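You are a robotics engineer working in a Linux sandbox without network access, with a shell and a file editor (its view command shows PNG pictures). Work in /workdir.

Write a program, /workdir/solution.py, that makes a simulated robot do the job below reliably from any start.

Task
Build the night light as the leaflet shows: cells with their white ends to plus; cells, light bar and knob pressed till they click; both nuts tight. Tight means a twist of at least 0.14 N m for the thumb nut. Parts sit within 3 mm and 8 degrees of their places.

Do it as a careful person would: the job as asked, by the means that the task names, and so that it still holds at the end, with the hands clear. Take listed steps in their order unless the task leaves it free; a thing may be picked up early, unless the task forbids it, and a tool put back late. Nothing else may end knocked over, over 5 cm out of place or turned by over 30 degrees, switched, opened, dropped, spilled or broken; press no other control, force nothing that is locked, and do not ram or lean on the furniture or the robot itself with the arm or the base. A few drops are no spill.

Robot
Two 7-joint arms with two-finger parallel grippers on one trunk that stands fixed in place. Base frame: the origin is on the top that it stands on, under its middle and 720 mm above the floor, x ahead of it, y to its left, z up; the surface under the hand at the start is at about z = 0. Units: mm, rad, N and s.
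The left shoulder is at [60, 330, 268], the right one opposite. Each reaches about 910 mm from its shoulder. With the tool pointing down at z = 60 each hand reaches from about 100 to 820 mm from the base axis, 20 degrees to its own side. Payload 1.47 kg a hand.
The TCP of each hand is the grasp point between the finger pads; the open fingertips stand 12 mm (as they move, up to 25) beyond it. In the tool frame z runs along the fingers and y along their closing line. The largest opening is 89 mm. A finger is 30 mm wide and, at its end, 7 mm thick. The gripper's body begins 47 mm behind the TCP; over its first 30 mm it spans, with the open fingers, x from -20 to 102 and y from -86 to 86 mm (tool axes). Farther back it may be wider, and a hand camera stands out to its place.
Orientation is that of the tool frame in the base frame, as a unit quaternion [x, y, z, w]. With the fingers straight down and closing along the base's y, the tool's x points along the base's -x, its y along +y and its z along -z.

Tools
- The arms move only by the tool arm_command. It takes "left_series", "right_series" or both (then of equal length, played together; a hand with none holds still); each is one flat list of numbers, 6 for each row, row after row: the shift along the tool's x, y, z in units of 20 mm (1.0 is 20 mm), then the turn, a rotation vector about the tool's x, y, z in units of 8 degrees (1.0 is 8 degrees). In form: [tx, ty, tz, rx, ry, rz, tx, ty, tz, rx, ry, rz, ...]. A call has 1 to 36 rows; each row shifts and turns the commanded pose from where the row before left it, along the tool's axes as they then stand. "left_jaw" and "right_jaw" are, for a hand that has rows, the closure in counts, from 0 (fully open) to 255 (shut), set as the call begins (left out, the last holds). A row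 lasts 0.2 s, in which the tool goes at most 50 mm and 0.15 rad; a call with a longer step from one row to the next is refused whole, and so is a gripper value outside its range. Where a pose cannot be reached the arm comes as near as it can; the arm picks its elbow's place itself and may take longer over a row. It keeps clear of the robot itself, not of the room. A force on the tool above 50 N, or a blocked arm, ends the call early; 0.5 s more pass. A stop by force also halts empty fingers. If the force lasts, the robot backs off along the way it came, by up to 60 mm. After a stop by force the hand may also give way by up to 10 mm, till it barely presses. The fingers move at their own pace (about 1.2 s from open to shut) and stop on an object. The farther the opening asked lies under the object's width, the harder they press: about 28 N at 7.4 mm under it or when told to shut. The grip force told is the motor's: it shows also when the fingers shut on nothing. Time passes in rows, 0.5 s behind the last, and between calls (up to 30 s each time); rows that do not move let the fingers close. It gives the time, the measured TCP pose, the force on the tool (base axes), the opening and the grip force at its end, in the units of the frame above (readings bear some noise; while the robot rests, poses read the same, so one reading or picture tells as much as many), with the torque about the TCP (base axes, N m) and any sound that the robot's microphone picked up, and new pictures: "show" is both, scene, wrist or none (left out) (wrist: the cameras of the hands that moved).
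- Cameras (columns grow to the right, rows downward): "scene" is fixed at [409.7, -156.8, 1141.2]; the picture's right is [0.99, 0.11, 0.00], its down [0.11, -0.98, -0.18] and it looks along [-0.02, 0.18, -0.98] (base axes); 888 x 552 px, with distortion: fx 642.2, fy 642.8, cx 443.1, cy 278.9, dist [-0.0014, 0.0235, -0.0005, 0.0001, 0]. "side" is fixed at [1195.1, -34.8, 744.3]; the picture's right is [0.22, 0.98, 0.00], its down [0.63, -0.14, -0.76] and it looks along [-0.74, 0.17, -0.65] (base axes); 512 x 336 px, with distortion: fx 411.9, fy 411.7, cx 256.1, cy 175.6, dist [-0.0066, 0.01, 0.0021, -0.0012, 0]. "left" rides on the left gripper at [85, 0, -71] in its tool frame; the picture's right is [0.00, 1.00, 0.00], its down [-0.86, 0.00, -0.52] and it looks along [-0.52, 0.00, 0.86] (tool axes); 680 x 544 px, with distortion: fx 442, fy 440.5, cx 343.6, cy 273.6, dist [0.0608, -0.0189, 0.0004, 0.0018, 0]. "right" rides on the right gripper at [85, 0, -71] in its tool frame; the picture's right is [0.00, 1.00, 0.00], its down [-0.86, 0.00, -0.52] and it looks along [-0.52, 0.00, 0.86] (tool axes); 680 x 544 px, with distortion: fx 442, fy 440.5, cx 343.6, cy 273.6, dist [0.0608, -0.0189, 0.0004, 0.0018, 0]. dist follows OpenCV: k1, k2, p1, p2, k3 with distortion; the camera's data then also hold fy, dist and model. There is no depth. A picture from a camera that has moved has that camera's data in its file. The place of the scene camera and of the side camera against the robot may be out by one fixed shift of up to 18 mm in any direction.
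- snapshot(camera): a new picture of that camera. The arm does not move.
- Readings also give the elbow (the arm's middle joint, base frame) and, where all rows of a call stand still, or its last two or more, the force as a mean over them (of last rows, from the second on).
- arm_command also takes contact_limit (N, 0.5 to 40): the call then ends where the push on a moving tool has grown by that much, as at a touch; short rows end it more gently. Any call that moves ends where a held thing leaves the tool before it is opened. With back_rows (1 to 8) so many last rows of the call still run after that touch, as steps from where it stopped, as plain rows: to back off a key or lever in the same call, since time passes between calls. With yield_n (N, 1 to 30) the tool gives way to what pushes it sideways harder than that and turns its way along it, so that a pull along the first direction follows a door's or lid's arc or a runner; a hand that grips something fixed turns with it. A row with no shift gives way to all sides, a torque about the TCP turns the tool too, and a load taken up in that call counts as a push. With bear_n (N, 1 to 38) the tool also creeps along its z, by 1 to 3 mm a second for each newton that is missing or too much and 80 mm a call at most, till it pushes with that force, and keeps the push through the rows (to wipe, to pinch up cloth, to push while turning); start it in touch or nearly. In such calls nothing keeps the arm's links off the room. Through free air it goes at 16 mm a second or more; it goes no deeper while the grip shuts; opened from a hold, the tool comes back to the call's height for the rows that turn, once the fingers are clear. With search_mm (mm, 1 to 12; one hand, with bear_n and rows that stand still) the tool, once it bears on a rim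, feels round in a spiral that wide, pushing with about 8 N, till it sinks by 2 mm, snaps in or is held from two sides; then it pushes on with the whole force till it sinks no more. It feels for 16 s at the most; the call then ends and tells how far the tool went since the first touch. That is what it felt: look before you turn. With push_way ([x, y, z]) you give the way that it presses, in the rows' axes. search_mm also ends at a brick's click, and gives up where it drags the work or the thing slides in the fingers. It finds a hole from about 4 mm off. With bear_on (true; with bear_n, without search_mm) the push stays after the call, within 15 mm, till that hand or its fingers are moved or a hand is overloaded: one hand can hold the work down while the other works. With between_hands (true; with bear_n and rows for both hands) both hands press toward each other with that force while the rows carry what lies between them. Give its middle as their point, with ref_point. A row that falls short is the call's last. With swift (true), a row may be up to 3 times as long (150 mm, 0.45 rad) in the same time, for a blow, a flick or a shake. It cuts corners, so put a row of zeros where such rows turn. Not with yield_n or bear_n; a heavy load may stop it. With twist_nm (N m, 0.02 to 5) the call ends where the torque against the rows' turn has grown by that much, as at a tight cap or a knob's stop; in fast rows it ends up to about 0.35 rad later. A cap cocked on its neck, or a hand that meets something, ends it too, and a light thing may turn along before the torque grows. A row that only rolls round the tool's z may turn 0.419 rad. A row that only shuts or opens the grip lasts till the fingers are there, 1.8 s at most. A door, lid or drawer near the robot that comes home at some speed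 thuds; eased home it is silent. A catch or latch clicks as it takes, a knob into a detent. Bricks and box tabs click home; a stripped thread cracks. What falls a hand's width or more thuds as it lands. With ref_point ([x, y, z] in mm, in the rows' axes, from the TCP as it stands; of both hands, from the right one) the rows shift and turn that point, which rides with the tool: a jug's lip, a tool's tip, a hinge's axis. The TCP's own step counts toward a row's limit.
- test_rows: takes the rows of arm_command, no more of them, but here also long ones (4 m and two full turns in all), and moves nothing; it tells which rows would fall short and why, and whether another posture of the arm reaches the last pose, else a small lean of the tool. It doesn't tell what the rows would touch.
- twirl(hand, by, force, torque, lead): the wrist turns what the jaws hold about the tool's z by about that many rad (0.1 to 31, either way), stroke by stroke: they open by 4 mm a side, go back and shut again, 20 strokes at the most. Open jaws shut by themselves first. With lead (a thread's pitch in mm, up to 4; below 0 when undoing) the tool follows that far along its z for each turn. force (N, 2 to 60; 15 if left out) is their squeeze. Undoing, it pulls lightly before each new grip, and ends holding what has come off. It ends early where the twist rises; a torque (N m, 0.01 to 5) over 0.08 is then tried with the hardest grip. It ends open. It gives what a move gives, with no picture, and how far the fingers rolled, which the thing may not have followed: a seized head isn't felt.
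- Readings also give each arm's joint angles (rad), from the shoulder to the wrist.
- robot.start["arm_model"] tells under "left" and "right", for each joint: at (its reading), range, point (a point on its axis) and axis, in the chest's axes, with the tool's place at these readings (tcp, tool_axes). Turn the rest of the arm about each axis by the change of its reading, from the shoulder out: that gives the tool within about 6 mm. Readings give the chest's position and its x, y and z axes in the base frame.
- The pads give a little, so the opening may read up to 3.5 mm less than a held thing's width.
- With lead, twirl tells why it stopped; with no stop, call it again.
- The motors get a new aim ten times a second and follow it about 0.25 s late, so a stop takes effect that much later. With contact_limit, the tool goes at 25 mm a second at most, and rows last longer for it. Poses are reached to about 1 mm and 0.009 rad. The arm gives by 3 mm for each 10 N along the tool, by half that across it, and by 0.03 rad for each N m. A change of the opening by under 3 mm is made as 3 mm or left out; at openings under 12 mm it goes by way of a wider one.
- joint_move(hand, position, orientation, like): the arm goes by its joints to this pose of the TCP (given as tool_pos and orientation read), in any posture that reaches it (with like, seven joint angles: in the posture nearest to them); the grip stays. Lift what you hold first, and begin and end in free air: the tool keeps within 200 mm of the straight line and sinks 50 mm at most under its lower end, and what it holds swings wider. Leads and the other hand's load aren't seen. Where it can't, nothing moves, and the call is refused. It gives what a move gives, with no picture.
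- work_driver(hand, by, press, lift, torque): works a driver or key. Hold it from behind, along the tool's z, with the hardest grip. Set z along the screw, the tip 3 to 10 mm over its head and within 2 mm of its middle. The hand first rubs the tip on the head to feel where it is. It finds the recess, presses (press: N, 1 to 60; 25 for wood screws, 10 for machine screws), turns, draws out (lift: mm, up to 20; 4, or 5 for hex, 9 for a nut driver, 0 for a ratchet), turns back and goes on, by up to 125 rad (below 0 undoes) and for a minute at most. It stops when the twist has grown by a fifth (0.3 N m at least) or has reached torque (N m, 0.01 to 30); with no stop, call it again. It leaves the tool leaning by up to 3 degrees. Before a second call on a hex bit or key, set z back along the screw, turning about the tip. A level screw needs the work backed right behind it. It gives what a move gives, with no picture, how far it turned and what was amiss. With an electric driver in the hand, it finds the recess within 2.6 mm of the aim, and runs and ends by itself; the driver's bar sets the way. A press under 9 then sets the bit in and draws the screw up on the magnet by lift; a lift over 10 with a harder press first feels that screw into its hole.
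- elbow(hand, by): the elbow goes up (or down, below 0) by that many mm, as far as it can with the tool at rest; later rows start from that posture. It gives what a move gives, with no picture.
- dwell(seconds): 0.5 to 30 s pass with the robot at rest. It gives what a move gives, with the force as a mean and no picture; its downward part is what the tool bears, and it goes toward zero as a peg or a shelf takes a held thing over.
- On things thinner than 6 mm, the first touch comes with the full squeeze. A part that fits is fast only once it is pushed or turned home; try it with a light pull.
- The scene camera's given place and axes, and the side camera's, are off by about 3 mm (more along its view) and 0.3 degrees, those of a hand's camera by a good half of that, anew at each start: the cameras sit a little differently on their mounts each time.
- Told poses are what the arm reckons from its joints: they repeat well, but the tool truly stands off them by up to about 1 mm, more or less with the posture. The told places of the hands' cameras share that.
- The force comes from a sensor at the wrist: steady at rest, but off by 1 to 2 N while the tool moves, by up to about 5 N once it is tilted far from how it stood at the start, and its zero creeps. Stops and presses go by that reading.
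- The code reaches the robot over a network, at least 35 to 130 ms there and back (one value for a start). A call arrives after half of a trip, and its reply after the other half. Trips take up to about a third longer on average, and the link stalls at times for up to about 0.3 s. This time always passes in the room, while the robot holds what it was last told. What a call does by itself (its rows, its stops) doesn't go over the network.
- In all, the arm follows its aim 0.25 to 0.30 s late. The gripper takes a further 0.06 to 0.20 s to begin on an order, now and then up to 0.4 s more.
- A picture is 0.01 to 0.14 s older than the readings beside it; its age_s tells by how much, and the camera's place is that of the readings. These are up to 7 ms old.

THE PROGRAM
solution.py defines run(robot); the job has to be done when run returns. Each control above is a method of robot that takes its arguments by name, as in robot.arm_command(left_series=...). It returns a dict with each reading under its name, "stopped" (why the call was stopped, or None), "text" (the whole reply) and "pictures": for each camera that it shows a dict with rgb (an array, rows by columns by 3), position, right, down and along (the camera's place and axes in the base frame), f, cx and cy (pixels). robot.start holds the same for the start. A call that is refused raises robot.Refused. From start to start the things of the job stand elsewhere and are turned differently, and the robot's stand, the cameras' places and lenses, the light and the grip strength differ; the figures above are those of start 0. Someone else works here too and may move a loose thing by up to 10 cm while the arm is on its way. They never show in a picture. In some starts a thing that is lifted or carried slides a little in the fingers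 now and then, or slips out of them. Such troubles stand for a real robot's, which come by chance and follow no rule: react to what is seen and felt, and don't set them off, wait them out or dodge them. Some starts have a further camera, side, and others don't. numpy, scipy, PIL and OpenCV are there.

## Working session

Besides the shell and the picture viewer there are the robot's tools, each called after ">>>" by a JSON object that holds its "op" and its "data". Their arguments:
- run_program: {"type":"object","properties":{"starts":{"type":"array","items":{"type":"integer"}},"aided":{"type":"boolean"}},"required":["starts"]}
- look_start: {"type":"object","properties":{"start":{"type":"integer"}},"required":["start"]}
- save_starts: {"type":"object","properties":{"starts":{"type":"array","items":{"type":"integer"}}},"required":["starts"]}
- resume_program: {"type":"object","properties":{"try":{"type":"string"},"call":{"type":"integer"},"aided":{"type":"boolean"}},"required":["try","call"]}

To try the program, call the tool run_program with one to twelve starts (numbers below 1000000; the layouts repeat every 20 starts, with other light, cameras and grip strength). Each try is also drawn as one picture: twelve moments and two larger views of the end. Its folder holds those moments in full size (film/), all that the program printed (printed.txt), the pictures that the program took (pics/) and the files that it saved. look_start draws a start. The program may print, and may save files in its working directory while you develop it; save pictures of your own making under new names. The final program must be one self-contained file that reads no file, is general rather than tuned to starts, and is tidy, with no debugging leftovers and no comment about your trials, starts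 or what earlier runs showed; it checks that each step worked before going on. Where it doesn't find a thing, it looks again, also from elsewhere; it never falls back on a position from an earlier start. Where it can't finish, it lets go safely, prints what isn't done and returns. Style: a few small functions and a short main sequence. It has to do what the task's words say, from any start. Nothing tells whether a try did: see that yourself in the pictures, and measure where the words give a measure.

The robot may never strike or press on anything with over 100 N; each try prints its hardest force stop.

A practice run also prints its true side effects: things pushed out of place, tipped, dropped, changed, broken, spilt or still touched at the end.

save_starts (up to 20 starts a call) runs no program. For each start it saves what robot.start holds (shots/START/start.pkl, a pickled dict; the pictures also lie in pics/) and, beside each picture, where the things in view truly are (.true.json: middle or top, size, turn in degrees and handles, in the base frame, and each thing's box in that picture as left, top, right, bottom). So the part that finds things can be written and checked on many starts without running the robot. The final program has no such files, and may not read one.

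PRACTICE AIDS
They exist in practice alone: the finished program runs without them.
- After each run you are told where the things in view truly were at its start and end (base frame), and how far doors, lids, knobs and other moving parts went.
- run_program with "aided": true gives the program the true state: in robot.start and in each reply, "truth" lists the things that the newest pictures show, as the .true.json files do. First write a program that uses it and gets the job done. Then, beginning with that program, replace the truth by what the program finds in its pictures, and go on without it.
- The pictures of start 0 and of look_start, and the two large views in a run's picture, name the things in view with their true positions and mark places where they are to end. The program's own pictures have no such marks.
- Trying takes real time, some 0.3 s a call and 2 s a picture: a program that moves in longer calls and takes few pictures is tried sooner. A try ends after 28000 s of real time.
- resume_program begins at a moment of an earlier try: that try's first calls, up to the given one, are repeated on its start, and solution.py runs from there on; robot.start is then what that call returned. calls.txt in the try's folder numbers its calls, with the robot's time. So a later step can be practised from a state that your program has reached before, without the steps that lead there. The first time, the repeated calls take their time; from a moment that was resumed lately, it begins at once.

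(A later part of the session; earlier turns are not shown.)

```bash
cd /workdir; cat src/b_things.py src/c_vision.py
```

```text
# ------------------------------------------------------------------------------------------------------------ things

class Kind:
    """A shape made of convex solids, each with the shade that it shows (None where its outline is of no use).

    It is searched for by its slices (shades and planes) at about the height level. rests are the frames in which it may
    lie, seen from an upright one on the same spot; play tells how far its height, roll and pitch may differ from those.
    """

    def __init__(self, name, solids, step, slices=(), level=0, rests=(np.eye(4),), play=(0.5, 1e-4, 1e-4), least=1):
        self.name, self.solids, self.step, self.least = name, solids, step, least
        self.slices, self.level, self.rests, self.play = slices, level, rests, play
        hulls = [ConvexHull(corners) for _, corners in solids]
        faces = [np.unique(hull.equations.round(5), axis=0) for hull in hulls]
        self.planes = np.array([np.resize(planes, (max(map(len, faces)), 4)) for planes in faces])
        self.shades = np.array([str(shade) for shade, _ in solids])
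        self.corners = [hull.points[hull.vertices] for hull in hulls]
        edges = [self.edge_points(hull) for hull in hulls]
        self.points, self.along, self.face_a, self.face_b = np.vstack(edges).transpose(1, 0, 2)
        self.point_shades = np.repeat(self.shades, [len(points) for points in edges])
        self.surface = np.vstack([self.points, *self.corners])
        self.middle, self.half = (self.surface.max(0) + self.surface.min(0)) / 2, np.ptp(self.surface, axis=0) / 2
        self.radius = norm(self.surface - self.middle, axis=1).max()

    def edge_points(self, hull):
        """Points along a solid's edges, each with its edge's direction and the normals of the faces that meet there."""
        rows = []
        for face, side in product(range(len(hull.simplices)), range(3)):
            other = hull.neighbors[face, side]
            normals = hull.equations[[face, other], :3]
            start, end = hull.points[np.delete(hull.simplices[face], side)]
            length = norm(end - start)
            if face < other and normals[0] @ normals[1] < 0.9999 and length > 0.5:
                count = max(self.least, round(length / self.step))
                rows += [(start + (end - start) * (n + 0.5) / count, (end - start) / length, *normals)
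                         for n in range(count)]
        return np.array(rows)

    def outside(self, points):
        """How far each point lies outside each solid (below 0 inside)."""
        return (np.tensordot(points, self.planes[..., :3], (1, 2)) + self.planes[..., 3]).max(-1)

    def crossed(self, eye, points, grown, which=slice(None)):
        """Whether the line from the eye to each point passes through one of the solids."""
        planes = self.planes[which]
        height = planes[..., :3] @ eye + planes[..., 3] - grown
        rate = np.tensordot(points - eye, planes[..., :3], (1, 2)) + 1e-9
        share = -height / rate
        enters, leaves = np.where(rate < 0, share, 0).max(-1), np.where(rate > 0, share, 1).min(-1)
        return ((enters > 0) & (enters < np.minimum(leaves, 1))).any(-1)


class Thing:
    """A kind at a frame."""

    def __init__(self, kind, frame=np.eye(4)):
        self.kind, self.frame = kind, frame

    @property
    def middle(self):
        return apply(self.frame, self.kind.middle)

    @property
    def surface(self):
        return apply(self.frame, self.kind.surface)

    def local(self, points):
        return (points - self.frame[:3, 3]) @ self.frame[:3, :3]

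    def room_to(self, other, limit):
        """How far it is from another thing, up to the limit (below 0 where they overlap)."""
        if norm(self.middle - other.middle) < self.kind.radius + other.kind.radius + limit:
            for one, two in ((self, other), (other, self)):
                points = two.local(one.surface)
                near = (abs(points - two.kind.middle) < two.kind.half + limit).all(1)
                limit = two.kind.outside(points[near]).min(initial=limit)
        return limit


def tipped(angles, headings, height):
    """Frames leant by the angles toward so many headings, about a point at that height."""
    return [pose((0, 0, height + 3), (-y, x, 0)) @ pose((0, 0, -height))
            for angle in angles for x, y in circle(angle, sides=headings)]


def overturned(middle, quarters, height):
    """The frame rolled by quarter turns about its x axis, with the point that was middle high now at that height."""
    return pose((0, 0, height), (quarters * pi / 2, 0, 0)) @ pose((0, 0, -middle))


def flat(height):
    return pose((0, 0, height))


def panel(name, shade, pieces):
    solids = [(shade, sheet(piece)) for piece in [grid((-TAB / 2, TAB / 2), (0, SLOT_DEPTH)), *pieces]]
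    face = pose((0, 0, 40), (pi / 2, 0, 0))
    return Kind(name, solids, 3, [(shade, face)], BOARD_TOP, play=(0.5, 0.02, 0.002), least=4)


def peak(x, half, foot, top):
    return [(x - half, foot), (x + half, foot), (x, top)]


HALF_TURN = pose(turn=(0, 0, pi))
BOTH_WAYS = [np.eye(4), HALF_TURN]
ON_SIDE = [2, 0, 1]
KNOB_FLIP, NUT_FLIP, BAR_FLIP = overturned(16.3, 2, 0), overturned(14, 2, 0), overturned(13, 2, 0)
COVER_FLIPS = [overturned(19, quarters, height) for quarters, height in ((1, 29.3), (2, 19), (3, 29.3))]
ON_END = [pose((0, 0, 24.4), (0, angle, 0)) @ flat(-6.9) for angle in (pi / 2, -pi / 2)]
BAR_RESTS = [lean @ flip for flip in (np.eye(4), BAR_FLIP) for lean in (np.eye(4), *tipped([0.3], 4, 10))]
ON_EDGE = [pose((0, y, 0)) @ overturned(9.85, quarters, 9.85) for y in (-11, 11) for quarters in (0.7, 1.3, 2.7, 3.3)]
LOOSELY = (8, 0.3, 0.3)
BOARD_TOP = 10
TAB, SLOT_DEPTH, LED_PITCH = 70, 8, 12
STANDS = [pose((205, y, 22 - SLOT_DEPTH)) for y in (-90, -5, 80)]

BOARD = Kind("board", [
    ("grey", block(600, 320, 0, BOARD_TOP)),
    ("white", block(130, 18, 10, 10.05, 0, -145)),
    *[("wood", block(7, 22, 10, 27, x, -20)) for x in (-262, -228, -180, -146)],
    *[("wood", block(8, 40, 10, 20, x, -100)) for x in (-250, -160)],
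    *[(None, drum(4, 10, 22, x, 50, 8)) for x in (-245, -180)],
    *[("wood", apply(stand, block(60, 5, -4, SLOT_DEPTH, 0, side))) for stand in STANDS for side in (-4.8, 4.8)],
], 8, [("grey", flat(10))], 0, BOTH_WAYS)

LEAFLET = Kind("leaflet", [
    ("grey", prism([(-96, 0), (96, 0), (55, 267), (53, 267)], -210, 210)[:, ON_SIDE]),
], 10, [("grey", pose((0, -21.5, 133.5), (np.arctan2(267, 149), 0, 0)))])

PLATE = [
    ("wood", prism(rounded(190, 94, 4), 0, 10)),
    *[(None, drum(2.5, 10, 58, x, 18, 8)) for x in (-84, 84)],
    ("white", drum(6.8, 10, 14, 0, -30)),
    (None, drum(3, 13, 22, 0, -30, 8)),
]

BASE = Kind("base", [
    *PLATE,
    ("dark", block(116, 12.9, 10, 13, 0, 18)),
    *[("dark", block(12.4, 16, 10, 30, x, 18)) for x in (-64, 64)],
    (None, block(6, 12, 10, 28, 0, 18)),
    *[(None, block(6, 20, 10, 22, x, 18)) for x in (-46.5, -12.5, 12.5, 46.5)],
    *[("white", block(8.9, 2.05, 10.1, 10.2, x, 1)) for x in (-46.5, -12.5, 12.5, 46.5)],
    *[("white", block(2.05, 8.9, 10.1, 10.2, x, 1)) for x in (-12.5, 46.5)],
], 3, [("wood", flat(10)), ("dark", flat(14))], BOARD_TOP, BOTH_WAYS, least=5)

COVER = Kind("cover", [
    ("wood", np.vstack([prism(rounded(190, 58.5, 2.5), 0, 37.3), prism(rounded(189, 57, 2.5), 37.3, 38)])),
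    *[("dark", block(70.4, 4.3, 37.95, 38.05, 0, y)) for y in (-15, 0, 15)],
    *[("dark", drum(3.15, 37.95, 38.05, x, 0, 12)) for x in (-84, 84)],
], 3, [("wood", flat(38)), ("dark", flat(38))], BOARD_TOP, [np.eye(4), *COVER_FLIPS], (0.5, 0.01, 0.01))

COVERED_BASE = Kind("base", PLATE + [(shade, corners + (0, 18, 10)) for shade, corners in COVER.solids], 3,
                    [("wood", flat(10)), ("wood", flat(48)), ("dark", flat(48))], BOARD_TOP, BOTH_WAYS, least=5)

BAR = Kind("light bar", [
    ("white", block(139.7, 35.8, 6.7, 13)),
    *[(None, block(4, 4, 0, 7, x)) for x in (-64, 64)],
    *[("yellow", block(4.4, 4.4, 13, 14.8, x, y)) for x, y in grid(np.arange(-3, 4) * LED_PITCH, (-13, 0, 13))],
], 3, [("white", flat(13))], 10, BAR_RESTS, LOOSELY)
BAR_BACK = Kind("light bar", [("white", block(139.7, 35.8, 6.7, 6.8))], 3)

CELL = Kind("cell", [
    ("green", drum(6.8, -24.4, 12.2, 0, 6.9, 16)[:, ON_SIDE]),
    ("white", drum(7.0, 12.2, 24.4, 0, 6.9, 16)[:, ON_SIDE]),
], 2, [("green", flat(7)), ("white", flat(7))], 6, [np.eye(4), *tipped([0.25], 2, 7), *ON_END], LOOSELY)

KNOB = Kind("knob", [
    ("dark", np.vstack([drum(10.5, 0, 15.3), drum(9.2, 15.3, 16.3)])),
], 2, [("dark", flat(8))], 8, [np.eye(4), *tipped([0.6], 4, 8), *tipped([pi / 2], 8, 8)], (5, 0.25, 0.25))

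NUT_BODY = [(None, np.vstack([drum(11, 5.7, 13.3), drum(10, 5, 14)])), (None, drum(7, 0, 5, sides=14))]
NUT_HOLES = [("dark", drum(3.05, z - 0.05, z + 0.05)) for z in (0, 14)]
NUT = Kind("thumb nut", [
    ("yellow", drum(11.3, 13.3, 13.4)), *NUT_BODY, *NUT_HOLES,
], 2, [("yellow", flat(13.35))], 20, [flat(12), np.eye(4), NUT_FLIP, *tipped([0.9, pi / 2], 8, 7.5)], (3, 0.02, 0.02))
OVERTURNED_NUT = Kind("thumb nut", [("yellow", drum(11.3, 5.6, 5.7)), *NUT_BODY, *NUT_HOLES], 2)
LYING_NUT = Kind("thumb nut", [("yellow", drum(11.2, 5, 14)), ("yellow", drum(7, 0, 5, sides=14))], 2)

PANELS = [
    panel("forest panel", "green", [grid((-50, 50), (8, 26)), *[peak(x, 9.8, 26, top) for x, top in (
        (-36, 48.5), (-14, 55.5), (14, 55.5), (36, 48.5))]]),
    panel("mountain panel", "blue", [grid((-50, 50), (8, 43)), peak(0, 28.5, 43, 82.5), *[
        [(50 * side, 43), (31 * side, 65), (8 * side, 43)] for side in (-1, 1)]]),
    panel("sun panel", "yellow", [np.vstack([grid((-50, 50), (8,)), circle(50, 0, 66, 48)])]),
]
PARTS = [COVER, *PANELS, BAR, NUT, NUT, CELL, CELL, KNOB]
SMALL = [CELL, KNOB, NUT]
LOOK_ALIKES = {  # frames, seen from a thing's own, in which it would look much the same
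    BAR: [overturned(9.85, 2, 9.85), pose((LED_PITCH, 0, 0)), pose((-LED_PITCH, 0, 0)), *ON_EDGE],
    CELL: [pose((-12.2, 0, 0)) @ HALF_TURN],
    COVER: [overturned(19, 2, 19)],
    NUT: [overturned(9.5, 2, 9.5)],
}

CLEARINGS = [Kind("clearing", [(None, drum(radius, BOARD_TOP + 5, 40))], 10) for radius in (45, 30, 15)]
UNSEEN = Kind("unseen", [(None, block(800, 1200, 0, 270, 515))], 20)
TABLE = Kind("table", [(None, block(4000, 4000, -100, 0))], 4000)
STAND = Kind("robot", [
    *[("plain", drum(radius, 0, top, 60, y, 12)) for radius, top in ((66, 10), (52, 170)) for y in (-330, 330)],
    *[("plain", drum(radius, 0, top, sides=12)) for radius, top in ((42, 140), (18, 700))],
], 10)
BERTH = Kind("berth", [
    (None, drum(*size, 60, y, 16)) for size in ((74, 15, 330), (86, 60, 100)) for y in (-330, 330)
], 10)


def tip_reach(gap):
    """How far the fingertips stand beyond the TCP at this opening."""
    return np.sqrt(55 ** 2 - ((gap - 17.5) / 2) ** 2) - 29.7


def mirrored(solids):
    return [(shade, corners * (1, side, 1)) for shade, corners in solids for side in (-1, 1)]


OPEN = 88.9
OPEN_FINGERS = Kind("fingers", mirrored([
    ("dark", sheet(rounded(29.5, 34, 2.9) + (0, -5.5), 44.45, 46.4)),
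    ("dark", sheet(rounded(31.2, 44, 2.9) + (0, -9.5), 46.15, 51.55)),
    ("dark", block(15.8, 6, -48, 1.2, 0, 55.25)),
]), 1.5)


@lru_cache(None)
def hand_kind(gap):
    """The gripper and its camera at this opening, in the tool frame."""
    tip, half = tip_reach(gap), gap / 2
    finger = np.vstack([sheet(rounded(31, 39, 3) + (0, tip - 19.3), half, half + 7),
                        block(16, 14, tip - 11, tip - 11, 0, half + 7),
                        block(20, 20, tip - 62, tip - 55, 0, half + 22)])
    knuckles = block(32, half + 42, -90, tip - 58, 0, half / 2 + 21)
    body = [block(58, 100, -160, -47, 8.5), block(72, 36, -105, -53, 66), block(40, 80, -125, -83, -38),
            drum(50, -260, -160, sides=12)]
    return Kind("hand", mirrored([("dark", finger), (None, knuckles)]) + [(None, corners) for corners in body], 3)


# ------------------------------------------------------------------------------------------------------------ vision

SURE, LIKELY, FAINT = 0.6, 0.45, 0.35  # shares of an outline that lie on edges
GLARE = 250
WORK_AREA = (40, 820), (-500, 500)
SHADES = {  # each is higher on a thing of that colour than around it
    "white": lambda r, g, b: np.minimum(np.minimum(r, g), b),
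    "dark": lambda r, g, b: -np.maximum(np.maximum(r, g), b),
    "grey": lambda r, g, b: b - r,
    "blue": lambda r, g, b: b - r,
    "wood": lambda r, g, b: r - (g + b) / 2,
    "green": lambda r, g, b: g - r,
    "yellow": lambda r, g, b: 0.6 * (r + g - b),
}
HUES = {  # each is well above 1 on a thing of that colour
    "blue": lambda r, g, b: b / np.maximum(r, g),
    "green": lambda r, g, b: g / np.maximum(r, b),
    "yellow": lambda r, g, b: np.minimum(r, g) / b,
}


class View:
    """A picture of a hand's camera, with the camera's frame and the hand that shows in it."""

    def __init__(self, picture, frame, hand):
        self.rgb, self.frame, self.hand, self.shades = picture["rgb"], frame, hand, {}
        self.focus = picture["f"]
        self.lens = np.array([[picture["f"], 0, picture["cx"]], [0, picture["fy"], picture["cy"]], [0, 0, 1]])
        self.distortion = np.array(picture["dist"], float)

    @property
    def eye(self):
        return self.frame[:3, 3]

    def move(self, correction):
        self.frame = correction @ self.frame
        self.hand = [Thing(part.kind, correction @ part.frame) for part in self.hand]

    def shade(self, name):
        """The picture in one shade, freed of distortion."""
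        if name not in self.shades:
            image = cv2.GaussianBlur(SHADES[name](*cv2.split(self.rgb.astype(np.float32))), (0, 0), 0.6)
            maps = cv2.initUndistortRectifyMap(self.lens, self.distortion, None, self.lens, image.shape[::-1], 5)
            self.shades[name] = cv2.remap(image, *maps, cv2.INTER_CUBIC, borderValue=np.nan)
        return self.shades[name]

    def project(self, points):
        """The pixels of points, and their depths."""
        scaled = (points - self.eye) @ self.frame[:3, :3] @ self.lens.T
        return scaled[..., :2] / np.maximum(scaled[..., 2:], 1), scaled[..., 2]

    def shows(self, points, border=0):
        pixels, depths = self.project(points)
        return (depths > 20) & ((pixels > border) & (pixels < np.array(self.rgb.shape[1::-1]) - border)).all(-1)


def sample(image, pixels):
    return cv2.remap(image, pixels.astype(np.float32), None, cv2.INTER_LINEAR, borderValue=np.nan)


def in_line(view, thing, other):
    """Whether the other thing may cover this one in the view, or show right behind it."""
    rays = np.array([thing.middle, other.middle]) - view.eye
    ranges = norm(rays, axis=1)
    widths = np.arcsin(np.minimum(np.array([thing.kind.radius, other.kind.radius]) / ranges, 1))
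    return widths[1] > 1.5 or np.arccos(np.clip(rays[0] @ rays[1] / ranges.prod(), -1, 1)) < widths.sum()


def hidden_share(thing, eye, others):
    points = thing.surface[::7]
    return np.any([other.kind.crossed(other.local(eye), other.local(points), -1) for other in others], 0).mean()
< truncated lines 312-324 >
...index]), *(np.array([rays, normals]) @ thing.frame[:3, :3].T)
    clear, shades = lengthwise > 0.3, kind.point_shades[index]
    if kind is BAR and len(index):
        clear &= (shades == "white") | (sample(view.shade("white"), view.project(points[None])[0])[0] < GLARE)
    for other in [thing, *(other for other in others if in_line(view, thing, other))]:
        eye, unsure = other.local(view.eye), other in view.hand or (other.kind in PANELS and other is not thing)
        clear &= ~other.kind.crossed(eye, other.local(points - 2 * rays), 1 if unsure else -0.3)
        for shade in set(shades) & set(other.kind.shades):
            chosen = shades == shade
            behind = other.local((points + 1.2 * normals + 150 * rays)[chosen])
            clear[chosen] &= ~other.kind.crossed(eye, behind, 0, other.kind.shades == shade)
    return index[clear], points[clear], normals[clear]


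def find_edges(view, thing, others, reach):
    """For each outline point, the plane through the eye and the nearest edge of its shade, within reach mm.

    Rows hold the point in the thing's frame, the plane, the edge's strength (0 to 1) and the size of a pixel there.
    """
    index, points, normals = outline(view, thing, others)
    if not len(index):
        return np.zeros((0, 9))
    pixels, depths = view.project(points)
    across = (normals @ view.frame[:3, :3])[:, :2]
    across /= norm(across, axis=1)[:, None]
    span = max(2.0, reach * view.focus / np.median(depths))
    offsets = np.arange(-np.ceil(span) - 1.5, np.ceil(span) + 1.6, 0.5)
    profiles, shades = np.zeros((len(index), len(offsets))), thing.kind.point_shades[index]
    for shade in set(shades):
        chosen = shades == shade
        profiles[chosen] = sample(view.shade(shade), pixels[chosen, None] + offsets[:, None] * across[chosen, None])
    falls, offsets = np.nan_to_num(profiles[:, :-4] - profiles[:, 4:]), offsets[2:-2]
    peaks = falls[:, 1:-1] * (falls[:, 1:-1] >= np.maximum(falls[:, :-2], falls[:, 2:]))
    best = 1 + (peaks * np.exp(-0.5 * (offsets[1:-1] / span) ** 2)).argmax(1)
    before, fall, after = np.take_along_axis(falls, best[:, None] + (-1, 0, 1), 1).T
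    offset = offsets[best] + 0.5 * np.clip((before - after) / np.minimum(2 * (before - 2 * fall + after), -1e-6), -1, 1)
    strength = np.clip((fall - 3) / 12, 0, 1) * (fall >= np.maximum(before, after))
    lines = np.column_stack([across, -(across * pixels).sum(1) - offset]) @ view.lens @ view.frame[:3, :3].T
    lines /= norm(lines, axis=1)[:, None]
    return np.column_stack([thing.kind.points[index], lines, -lines @ view.eye, strength, depths / view.focus])


def stiffness(shifts, turns, frame=np.eye(4)):
    """The weight of a belief about a frame, from how far it may be off along and about the axes of a frame."""
    axes = np.kron(np.eye(2), frame[:3, :3])
    return axes @ np.diag(1 / np.square([*shifts, *turns])) @ axes.T


def fit_shape(kind, guess, belief, views, others, reaches):
    """The frame near the guess at which the kind's outline lies on edges, and the share of the outline that does."""
    frame = guess
    for reach in reaches:
        edges = np.vstack([find_edges(view, Thing(kind, frame), [*others, *view.hand], reach) for view in views])
        normals, strength, noise = edges[:, 3:6], edges[:, 7], np.hypot(0.6 * edges[:, 8], 0.2)
        for _ in range(4):
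            points = apply(frame, edges[:, :3])
            misses = (points * normals).sum(1) + edges[:, 6]
            weights = strength / (1 + (misses / np.maximum(reach / 2, noise)) ** 2) ** 2 / (3 * noise) ** 2
            rates = np.hstack([normals, np.cross(points - frame[:3, 3], normals)])
            drift = np.r_[(frame - guess)[:3, 3], turn_of(frame @ inv(guess))]
            step = np.linalg.solve(belief + rates.T * weights @ rates, -belief @ drift - rates.T @ (weights * misses))
            frame = moved(frame, step[:3], step[3:])
    return frame, (strength * np.exp(-0.25 * (misses / noise) ** 2)).sum() / (len(edges) + 5)


def fit(kind, guess, belief, views, others, reaches=(3, 1.5, 0.8)):
    """The best fit of the outlines that the kind may show in this attitude: shiny upright walls mirror the table."""
    shapes = [BAR, BAR_BACK] if kind is BAR and guess[2, 2] < -0.8 else [kind]
    if kind is NUT and guess[2, 2] < 0.8:
        shapes = [LYING_NUT if guess[2, 2] > -0.8 else OVERTURNED_NUT]
    return max((fit_shape(shape, guess, belief, views, others, reaches) for shape in shapes), key=second)


def mask_of(view, kind, others):
    """An image that is NaN where the view shows the robot, or a known thing that could be taken for the kind."""
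    mask = np.zeros(view.rgb.shape[:2], np.float32)
    for other in [*others, *view.hand]:
        for shade, corners in zip(other.kind.shades, other.kind.corners):
            pixels, depths = view.project(apply(other.frame, corners))
            if depths.min() > 5 and (shade == kind.slices[0][0] or other.kind.name in ("hand", "leaflet", "robot")):
                hull = cv2.convexHull(np.int32(pixels))
                cv2.polylines(cv2.fillConvexPoly(mask, hull, np.nan), [hull], True, np.nan, 5)
    return mask


def contrast_pairs(kind, shade, plane):
    """Pairs of points in a plane through the kind, one just inside and one just outside its solids of that shade."""
    span = np.arange(-1.6 * kind.radius - 10, 1.6 * kind.radius + 10, kind.step)
    points = apply(plane, grid(span, span, [0]))
    inside = (kind.outside(points)[:, kind.shades == shade].min(1) < 0.1).reshape(len(span), -1)
    depths, nearest = distance_transform_edt(binary_dilation(inside), return_indices=True)
    points, chosen = points.reshape(len(span), -1, 3), inside & (depths < 4.5)
    return np.random.default_rng(0).permutation(np.stack([points[chosen], points[tuple(nearest)][chosen]], 1))[:60]


def likely_places(kind, level, views, others, count):
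    """The upright frames on the table over which the kind's outline, at that level, shows the most contrast."""
    step, masks = kind.step, [mask_of(view, kind, others) for view in views]
    border = int(1.6 * kind.radius / step) + 8
    xs, ys = (np.arange(low - border * step, high + border * step, step) for low, high in WORK_AREA)

    @lru_cache(None)
    def layer(shade, height):
        places = grid(xs, ys, [height]).reshape(len(xs), len(ys), 3)
        seen = np.array([sample(view.shade(shade) + mask, view.project(places)[0]) for view, mask in zip(views, masks)])
        mean = cv2.divide(np.nansum(seen, 0), np.isfinite(seen).sum(0, np.float32))
        return np.maximum(mean, np.nanpercentile(mean, 90)) if kind is KNOB else mean

    def shifted(shade, point):
        row, column, tier = np.round(point / (step, step, 2 * step)).astype(int) + (border, border, 0)
        return layer(shade, 2 * step * tier)[row:row + len(xs) - 2 * border, column:column + len(ys) - 2 * border]

    yaws = np.linspace(0, 2 * pi, 1 if kind in (KNOB, NUT) else 48, endpoint=False)
    scores = np.zeros((len(yaws), len(xs) - 2 * border, len(ys) - 2 * border), np.float32)
    for shade, plane in kind.slices:
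        pairs = contrast_pairs(kind, shade, plane)
        for score, yaw in zip(scores, yaws):
            for inner, outer in apply(pose((0, 0, level), (0, 0, yaw)), pairs):
                score += cv2.patchNaNs(shifted(shade, inner) - shifted(shade, outer), 0).clip(-40, 40) / len(pairs)
    best, found = scores.max(0), []
    for board in (other for other in others if other.kind is BOARD):
        places = board.local(grid(xs[border:-border], ys[border:-border], [0]))
        best[(abs(places[:, :2]) > BOARD.half[:2] + 200).any(1).reshape(best.shape)] = -99
    for _ in range(count):
        row, column = np.unravel_index(best.argmax(), best.shape)
        found.append(pose((xs[row + border], ys[column + border], 0), (0, 0, yaws[scores[:, row, column].argmax()])))
        cv2.circle(best, (int(column), int(row)), 4, -99, -1)
    return found


def tumbled(kind, places, views, others, seed):
    """The frame near these places, turned any way, in which the kind shows the most contrast along its outline."""
    (shade, plane), dice, count = kind.slices[0], np.random.default_rng(seed), 3000
    images = [view.shade(shade) + mask_of(view, kind, others) for view in views]
    inner, outer = (contrast_pairs(kind, shade, plane) - kind.middle).transpose(1, 0, 2)
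    turns = Rotation.random(count, random_state=seed)
    middles = np.resize([apply(place, kind.middle) for place in places], (count, 3))
    for spread in np.geomspace(1, 0.04, 14):
        turns = Rotation.from_rotvec(dice.normal(0, 0.4 * spread, (count, 3))) * turns
        middles = middles + dice.normal(0, 20 * spread, (count, 3))
        pairs = np.vstack([inner * (1 - spread * dice.random((len(inner), 1))), outer + 2 * spread * (outer - inner)])
        points = middles[:, None] + pairs @ turns.as_matrix().transpose(0, 2, 1)
        seen = np.array([np.split(sample(image, view.project(points)[0]), 2, 1) for view, image in zip(views, images)])
        scores = np.nan_to_num(seen[:, 0] - seen[:, 1]).clip(-40, 40).mean((0, 2)) + points[..., 2].min(1).clip(max=0)
        best = np.resize(np.argsort(-scores)[:int(30 + 300 * spread)], count)
        turns, middles = turns[best], middles[best]
    return pose(middles[0], turns[0].as_rotvec()) @ pose(-kind.middle)


def is_possible(thing, other):
    """Whether the thing can be there beside the other one: not the same, not sunk in, nor small and half inside it."""
    if other.kind is thing.kind and norm(thing.middle - other.middle) < 10:
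        return False
    gaps = other.kind.outside(other.local(thing.middle[None]))[0]
    if other.kind in (TABLE, BOARD) and (thing.room_to(other, 0) < -6 or gaps[0] < -1):
        return False
    if other.kind.name == "base" and other.kind.outside(other.local(thing.surface))[:, 0].min() < -3.5:
        return thing.kind not in PARTS
    return thing.kind not in SMALL or gaps[other.kind.shades != "None"].min(initial=99) > 3


def shows_hue(thing, views):
    """Whether the thing, if it is of a bright colour, shows that in one view at least."""
    kind, shade = thing.kind, thing.kind.slices[0][0]
    inside = [0.7 * corners + 0.3 * corners.mean(0) for own, corners in zip(kind.shades, kind.corners) if own == shade]
    colours = (sample(view.rgb, view.project(apply(thing.frame, [np.vstack(inside)]))[0]) for view in views)
    return shade not in HUES or any(np.percentile(HUES[shade](*colour.T + 1.0), 60) > 1.13 for colour in colours)


def shows_pegs(bar, views):
    """Whether the views show pegs near the light bar's ends, as they do when it lies upside down."""
    height = 10 + 5 * np.sign(bar.frame[2, 2])
    spots = apply(bar.frame, [grid(x + np.arange(-2, 3), np.arange(-2, 3), [height]) for x in (-63, 63)])
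    shades = np.vstack([sample(view.shade("white"), view.project(spots)[0]) for view in views])
    return np.nansum(np.sign(0.75 * shades.max(1) - shades.min(1))) > 0


def settle(kind, guesses, views, others, reaches):
    """The best fit from these guesses, as a thing, and its support. The first guess is trusted a little more."""
    def tried(guess, play=kind.play, bonus=0.0, reaches=reaches):
        belief = stiffness((20, 20, play[0]), (*play[1:], 0.3), pose(turn=(0, 0, yaw_of(guess))))
        frame, support = fit(kind, guess, belief, views, others, reaches)
        thing, fallen = Thing(kind, frame), lean_of(frame) > 1
        support *= all(is_possible(thing, other) for other in others)
        support *= any(thing.room_to(other, 12) < 12 for other in others) and shows_hue(thing, views)
        support *= kind is not BAR or abs(frame[2, 2]) < 0.8 or shows_pegs(thing, views) == fallen
        return support + bonus - 0.04 * (kind in (COVER, BAR) and fallen), thing, support

    trusted = [tried(guesses[0], bonus=0.03, reaches=some) for some in (reaches[-2:], reaches)]
    best = max(*trusted, *map(tried, guesses[1:]), key=first)
    if kind in PARTS:
        best = max(best, tried(best[1].frame, LOOSELY, -0.05), key=first)
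        for _ in range(2):
            best = max([best, *(tried(best[1].frame @ twin) for twin in LOOK_ALIKES.get(kind, ()))], key=first)
    return best[1:]


def floor_under(point, boards):
    return BOARD_TOP * any((abs(board.local(point)[:2]) < BOARD.half[:2] + 1).all() for board in boards)


def search(kind, views, others):
    """Things of this kind that the views seem to show, each with its support, the best first.

    A part that does not show clearly on the table or the board is also sought on top of things, and turned any way.
    """
    def in_doubt():
        return kind in PARTS and max(map(second, found)) < SURE + 0.05

    def try_at(place, floor):
        if kind in (COVER, *PANELS) and place[:3, 0] @ boards[0].frame[:3, 0] < 0:
            place = place @ HALF_TURN
        places.append(raised(place, floor))
        found.append(settle(kind, [places[-1] @ rest for rest in kind.rests], views, others, reaches))

    found, places, boards = [], [], [other for other in others if other.kind is BOARD]
    reaches = (2 * kind.step, kind.step, 2, 1)
    if kind in PANELS:
        found.append(settle(kind, [boards[0].frame @ STANDS[PANELS.index(kind)]], views, others, reaches))
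    for rank, place in enumerate(likely_places(kind, kind.level, views, others, 14)):
        if rank < 6 or in_doubt():
            try_at(place, floor_under(apply(place, kind.middle), boards))
    for floor in (28, 53):
        for place in likely_places(kind, floor, views, others, 3) if in_doubt() else ():
            try_at(place, floor)
    for seed in range(4):
        if in_doubt():
            found.append(settle(kind, [tumbled(kind, places, views, others, seed)], views, others, reaches))
    return sorted(found, key=second, reverse=True)


def hole_vote(knob, views):
    """Above 0 where the views show a hole in the knob's underside or none in its top; below 0 the other way round."""
    vote = 0
    for view, (height, side) in product(views, ((0, -1), (16, 1))):
        eye = knob.local(view.eye) - (0, 0, height)
        if side * eye[2] > 0.25 * norm(eye):
            rings = apply(knob.frame, [drum(radius, height, height) for radius in (1, 2, 3, 5)])
            shades = sample(view.shade("dark"), view.project(rings)[0])
            vote += side * np.nan_to_num(0.1 - min(abs(np.diff(shades, axis=0) / np.median(shades)).mean(), 0.2))
    return vote


def align(views, board, others):
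    """Shifts each view so that all agree on where the board is."""
    belief = stiffness((3, 3, 0.01), (1e-4, 1e-4, 0.003))
    seen = [fit(BOARD, board.frame, belief, [view], others, (8, 5, 3, 2))[0] for view in views]
    board.frame = moved(board.frame, np.mean([frame - board.frame for frame in seen], 0)[:3, 3])
    for view, frame in zip(views, seen):
        view.move(board.frame @ inv(frame))
```

```bash
cd /workdir; cat src/e_bench.py; sed -n 288,325p src/f_steps.py
```

```text
# ------------------------------------------------------------------------------------------------------------- bench

SURVEY_TURNS = (0, 0.5, -0.5)
SURVEY_SPOTS = [(230, 130, 430), (520, 150, 380)]


class Bench:
    """The two arms, the things known to be on the table, and the parts among them that are built onto the base."""

    def __init__(self, robot):
        self.arms = [Arm(robot, "right"), Arm(robot, "left")]
        self.things, self.built = [Thing(TABLE), Thing(STAND), Thing(BERTH), Thing(UNSEEN)], []
        self.out, self.board, self.board_frame, self.base = self.arms[1], None, None, None
        self.setbacks, self.dice = 0, np.random.default_rng(0)

    def whim(self):
        """A random cost that grows with the setbacks, so that what failed is not tried the same way again."""
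        return self.dice.random() * min(self.setbacks, 3)

    def others(self, *things):
        """The things on the table but these."""
        return [thing for thing in self.things if thing not in (*things, *(arm.held for arm in self.arms))]

    def loose(self, kind):
        return [thing for thing in self.others(*self.built) if thing.kind is kind]

    def room(self, parts, limit, *ignored):
        """How far the parts are from the things on the table, up to the limit."""
        for part, thing in product(parts, self.others(*ignored)):
            limit = part.room_to(thing, limit)
        return limit

    def partner(self, arm):
        return self.arms[arm is self.arms[0]]

    def link_room(self, arm, joints, other_links=None):
        """How far the arm's links are from the tall things and from the other arm's, which is parked if not told."""
        tall = [thing.surface for thing in self.things if thing.kind in (STAND, LEAFLET, UNSEEN)]
        links, other_links = arm.links(joints), self.partner(arm).parked_links if other_links is None else other_links
        return min(cdist(links, np.vstack(tall)).min(), cdist(links, other_links).min() - LINK_RADIUS) - LINK_RADIUS

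    def posture(self, arm, tool):
        """Joint angles that reach the tool frame with the links clear, or None."""
        best, most, far = None, 8, norm(apply(tool, (0, 0, -250)) - arm.shoulder) > 550
        for swing in (0, 0.3, 0.6, 0.9, 1.2, -0.3, -0.6):
            joints = arm.solve(tool, arm.rough_joints(tool, swing))
            room = -1 if joints is None else self.link_room(arm, joints)
            if room > most:
                best, most = joints, room
            if most > 35 or (far and best is None and joints is None and swing > 0):
                break
        return best

    def strain(self, arm, tool, lift=90):
        """The cost of reaching the tool frame: for a stretched or folded elbow, a wound-up wrist and near obstacles."""
        joints = self.posture(arm, tool)
        if joints is None or arm.solve(raised(tool, lift), joints) is None:
            return np.inf
        cramped = max(0, 35 - self.link_room(arm, joints))
        return 5 * max(0, 1.5 - joints[3]) + 10 * max(0, joints[3] - 2.8) + abs(joints[6]) / 5 + cramped / 6

    def rooms(self, arm, joints):
        """How far the hand and the links are from everything in this posture, with the other arm where it is now."""
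        hand, other = arm.hand(arm.chain(joints)[2]), self.partner(arm)
        limit = min(part.room_to(thing, 15) for part, thing in product(hand, other.hand(other.tool)))
        return np.array([self.room(hand, limit), self.link_room(arm, joints, other.links(other.joints))])

    def is_clear(self, arm, route, spare, wanted):
        """Whether the route keeps the wanted room, or in its first and last leg as much as there is at its two ends."""
        first_leg, last_leg = np.minimum(spare, max(wanted, 6)) - 2
        between = (wanted - 2, min(first_leg[1], last_leg[1]))
        legs = [*zip(route[1:-2], route[2:-1], [between] * 2), (*route[:2], first_leg), (*route[-2:], last_leg)]
        return all((self.rooms(arm, joints) >= margins).all() for start, end, margins in legs
                   for joints in np.linspace(start, end, int(abs(end - start).max() * 250 / max(wanted, 6)) + 2))

    def route(self, arm, goal):
        """Postures that lead to the goal clear of everything: up, across and down, or else by some posture aside."""
        start, end = arm.joints, arm.parked_joints if goal is arm.parking else self.posture(arm, goal)
        if end is None:
            raise Trouble("a pose is out of reach")
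        hang = 10 + abs(arm.grasp[2, 3]) if arm.held and arm.held.kind in PANELS else 0
        floor = 100 + hang if norm((goal - arm.tool)[:2, 3]) > 80 else 0
        ups, downs = arm.lifted(arm.tool, start, floor), arm.lifted(goal, end, floor)
        pairs = sorted(product(range(len(ups)), range(len(downs))), key=sum)
        routes = [[start, ups[up], downs[down], end] for up, down in pairs]
        detours = [[start, up, arm.nudged((up + down) / 2, self.dice), down, end] for _, up, down, _ in routes * 8]
        rooms = np.array([self.rooms(arm, start), self.rooms(arm, end)])
        spare = np.minimum(rooms, 1.3 * rooms)
        last_resort = product([min(6, spare.min())], routes[::-1])
        for wanted, route in [*product((15, 6), routes), *product([10], detours), *last_resort]:
            if self.is_clear(arm, route, spare, wanted):
                return route
        raise Trouble("no clear way was found")

    def follow(self, arm, goal):
        route = self.route(arm, goal)
        steps = [joints for start, end in zip(route, route[1:]) if start is not end
                 for joints in np.linspace(start, end, int(abs(end - start)[:6].max() / 0.8) + 2)[1:]]
        for joints in steps:
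            if arm.swing(joints, goal if joints is steps[-1] else arm.chain(joints)[2]):
                raise Trouble("the arm was stopped on its way")

    def park(self):
        if self.out:
            self.follow(self.out, self.out.parking)
        self.out = None

    def travel(self, arm, goal):
        """Takes the tool to the goal, with the other arm out of the way."""
        if self.out is not arm:
            self.park()
        self.out = arm
        self.follow(arm, goal)

    def look_from(self, arm, tool):
        self.travel(arm, tool)
        if arm.gap < OPEN - 1:
            arm.grip(OPEN)
        return arm.look()

    def survey(self, turn=0.0):
        """Views of the whole table from high up, by the cameras of the empty hands."""
        views = []
        for arm in (arm for arm in self.arms if not arm.held):
            own = []
            for x, y, z in SURVEY_SPOTS:
                tool = downward((x + 40 * abs(turn), -y * arm.inward, z), turn * arm.inward, 0.54)
                own.append(self.look_from(arm, tool))
            if arm.camera is CAMERA:
                arm.calibrate(own)
            views += own
        return views

    def find_fixtures(self):
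        """Surveys the table, and again from elsewhere till the board and the leaflet show. Returns the views."""
        views, known = [], self.things[:-1]
        for turn in SURVEY_TURNS:
            views += self.survey(turn)
            found = [board for board, support in search(BOARD, views, known)[:1] if support > FAINT]
            if found:
                align(views, found[0], known)
                found += [leaflet for leaflet, support in search(LEAFLET, views, known + found)[:1] if support > FAINT]
            if len(found) == 2:
                break
        if not found:
            raise Trouble("the board was not found")
        self.board, self.board_frame, self.things = found[0], found[0].frame, known + found
        return views

    def take_stock(self):
        """Finds the base and all parts, and looks closer at those that are in doubt."""
        for arm in self.arms:
            arm.move(raised(arm.tool, max(0, 380 - arm.tool[2, 3])), 30)
        views, supports = self.find_fixtures(), {}
        for kind in (BASE, *PARTS):
            thing, supports[thing] = search(kind, views, self.things)[0]
            self.things.append(thing)
        if not self.loose(LEAFLET) and min(supports.values()) < FAINT:
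            self.things.append(Thing(UNSEEN))
            raise Trouble("the leaflet is not standing and may be lying on parts that do not show")
        self.base = self.loose(BASE)[0]
        self.locate(self.base)
        for part in (thing for thing in supports if thing.kind in PARTS and supports[thing] < SURE):
            try:
                self.locate(part)
            except Trouble:
                self.things.remove(part)

    def next_part(self, kind):
        """The topmost loose part of this kind. One that has not been seen so far is searched for again."""
        if not self.loose(kind):
            self.things.append(search(kind, self.survey(), self.things)[0][0])
        return max(self.loose(kind), key=lambda thing: thing.middle[2])

    def build_in(self, thing):
        """Notes that the part is in its place. With the cover on, the base hides what is under it."""
        self.built.append(thing)
        if thing.kind is COVER:
            self.things, self.built, self.base.kind = self.others(*self.built), [], COVERED_BASE

    def viewpoint(self, thing, earlier):
        """The best arm and tool frame for a close look at the thing, from another side than the earlier views."""
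        options = []
        for arm, extra, tilt, yaw in product(self.arms, (0, 70, 150), (0, -0.3, 0.3), np.arange(12) * pi / 6):
            distance = 150 + thing.kind.radius + extra
            tool = downward(thing.middle, yaw, tilt) @ pose(-apply(CAMERA, (0, 0, distance)))
            alike = max([0, *(abs(view.frame[:3, 0] @ tool[:3, 1] + 0.1) for view in earlier)])
            way = 2 * (arm is not self.out) + angle_between(arm.tool, tool) / 3
            cost = extra / 70 + 2 * abs(tilt) + 6 * alike + way + self.whim()
            options += [] if arm.held else [(cost, arm, tool)]
        best = (99, None, None)
        for cost, arm, tool in sorted(options, key=first):
            if cost < best[0] and self.room(arm.hand(tool, OPEN), 20) >= 20:
                hidden = hidden_share(thing, apply(tool, CAMERA[:3, 3]), self.others(thing, self.base, *self.built))
                best = min(best, (cost + 6 * hidden + self.strain(arm, tool, 50) / 2, arm, tool), key=first)
        if best[1] is None:
            raise Trouble(f"the {thing.kind.name} cannot be looked at")
        return best[1:]

    def look_at(self, thing, views):
        return [*views, self.look_from(*self.viewpoint(thing, views))]

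    def on_base(self, thing):
        return (abs(self.base.local(thing.middle)[:2]) < BASE.half[:2]).all() and thing.kind in PARTS

    def shift(self, thing, frame):
        """Notes that the thing is at this frame. All that is on the base goes along with it."""
        change = frame @ inv(thing.frame)
        for part in [thing, *filter(self.on_base, self.others() if thing is self.base else ())]:
            part.frame = change @ part.frame

    def refit(self, thing, views, guesses=(), reaches=(5, 3, 1.5, 0.8)):
        """Measures the thing anew, and tells whether the views show it."""
        if thing is self.board:
            thing.frame = self.board_frame
        if thing is self.base:
            self.shift(thing, pose((*thing.frame[:2, 3], BOARD_TOP), (0, 0, yaw_of(thing.frame))))
        kind, others = thing.kind, self.others(thing)
        found, support = settle(kind, [thing.frame, *guesses], views, others, reaches)
        if guesses and support < SURE:
            guesses = [tumbled(kind, [thing.frame], views, others, seed) for seed in range(3)]
            found, support = settle(kind, [found.frame, *guesses], views, others, reaches)
        if kind is KNOB and hole_vote(found, views) < 0:
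            found, support = settle(KNOB, [found.frame @ KNOB_FLIP], views, others, reaches)
        if kind in SMALL:
            found.frame = levelled(found.frame, kind.middle, 0 if kind is CELL else 2)
        if support > LIKELY:
            self.shift(thing, found.frame)
        return support > LIKELY

    def rest_guesses(self, thing):
        """Other ways in which a part may lie on its spot, at its height or on what is under it."""
        floor, flips = floor_under(thing.middle, [self.board]), BOTH_WAYS[:1 + (thing.kind is CELL)]
        spot = pose((0, 0, floor), (0, 0, np.arctan2(thing.frame[1, 0], thing.frame[0, 0])))
        rests = [spot @ flip @ rest for rest in thing.kind.rests for flip in flips]
        return [moved(rest, (thing.middle - apply(rest, thing.kind.middle)) * (1, 1, kept))
                for rest in rests for kept in (1, 0) if thing is not self.base]

    def measure(self, thing):
        """Looks at the thing and its neighbours from two sides or more; returns the views, and whether they show it."""
        views = self.look_at(thing, self.look_at(thing, []))
        for other in self.others(thing, *self.built):
            if other.kind in (BOARD, self.base.kind, BAR, CELL, KNOB) and other.room_to(thing, 30) < 30:
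                self.refit(other, views)
        seen = self.refit(thing, views, self.rest_guesses(thing))
        if seen and thing.kind in (KNOB, NUT) and lean_of(thing.frame) > 0.25:
            views = self.look_at(thing, self.look_at(thing, views))
            seen = self.refit(thing, views, self.rest_guesses(thing))
        return views, seen

    def locate(self, thing):
        """Measures the thing; where it is not seen, searches for it nearby and then all over the table."""
        views, seen = self.measure(thing)
        if not seen and self.on_base(thing):
            self.locate(self.base)
            views, seen = self.measure(thing)
        for turn in () if seen else (None, *SURVEY_TURNS[::-1]):
            views, tried = views if turn is None else self.survey(turn), []
            others = self.others(thing, *(self.built if thing is self.base else ()))
            for found, support in search(thing.kind, views, others):
                if support > FAINT and all(norm(found.middle - place) > 15 for place in tried):
                    tried.append(found.middle)
                    self.shift(thing, found.frame)
                    if self.measure(thing)[1]:
                        return
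        if not seen:
            raise Trouble(f"the {thing.kind.name} was not found")
    along, pitch = (0.15, 0.004) if kind in (NUT, KNOB, *PANELS) else (3, 0.03)
    belief = stiffness((along, 0.4, 2), (0.1 if kind is BAR else 0.005, pitch, 0.004), tool)
    guesses = [tool @ pose((0, 0, slide)) @ grasp for slide in range(0, 36 if kind in (COVER, *PANELS) else 1, 5)]
    frame, support = max((fit(kind, guess, belief, [view], [], (4, 2.5, 1.5, 0.8)) for guess in guesses), key=second)
    if support > FAINT:
        arm.grasp = inv(tool) @ frame
    view.hand.append(Thing(kind, tool @ arm.grasp))
    return support


def tap_rim(arm, tool):
    """Taps the held panel on the rim beside its slot, which shows how far it has slid in the fingers."""
    arm.reach(raised(tool, 16))
    if arm.touch((0, 0, -22)):
        arm.grasp = pose((0, 0, (arm.tool - tool)[2, 3])) @ arm.grasp
    arm.move(raised(arm.tool, 8), 4)


def over_seat(arm, anchor, seat, height, side=0):
    """The tool frame that has the held part so high over its seat, which is given in the anchor's frame."""
    return raised(anchor.frame @ seat @ pose((0, side, 0)) @ inv(arm.grasp), height)


def sight_seat(bench, arm, anchor, seat, grasp):
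    """Measures the anchor and the held part, first from beside the seat and then from right over it."""
    def look_from(tool):
        bench.travel(arm, tool)
        view = arm.look()
        refit_held(arm, view, grasp)
        return view

    def merit(tool):
        return bench.posture(arm, tool) is not None, bench.room(arm.hand(tool), 20), anchor.local(tool[:3, 3])[1]

    entry = HANDLING[arm.held.kind].entry
    sides = [over_seat(arm, anchor, seat, entry + 30) @ pose((0, side, 0)) for side in (-45, 45)]
    view = look_from(max(sides, key=merit))
    if not bench.refit(anchor, [view], reaches=(8, 5, 3, 1.5, 0.8)):
```

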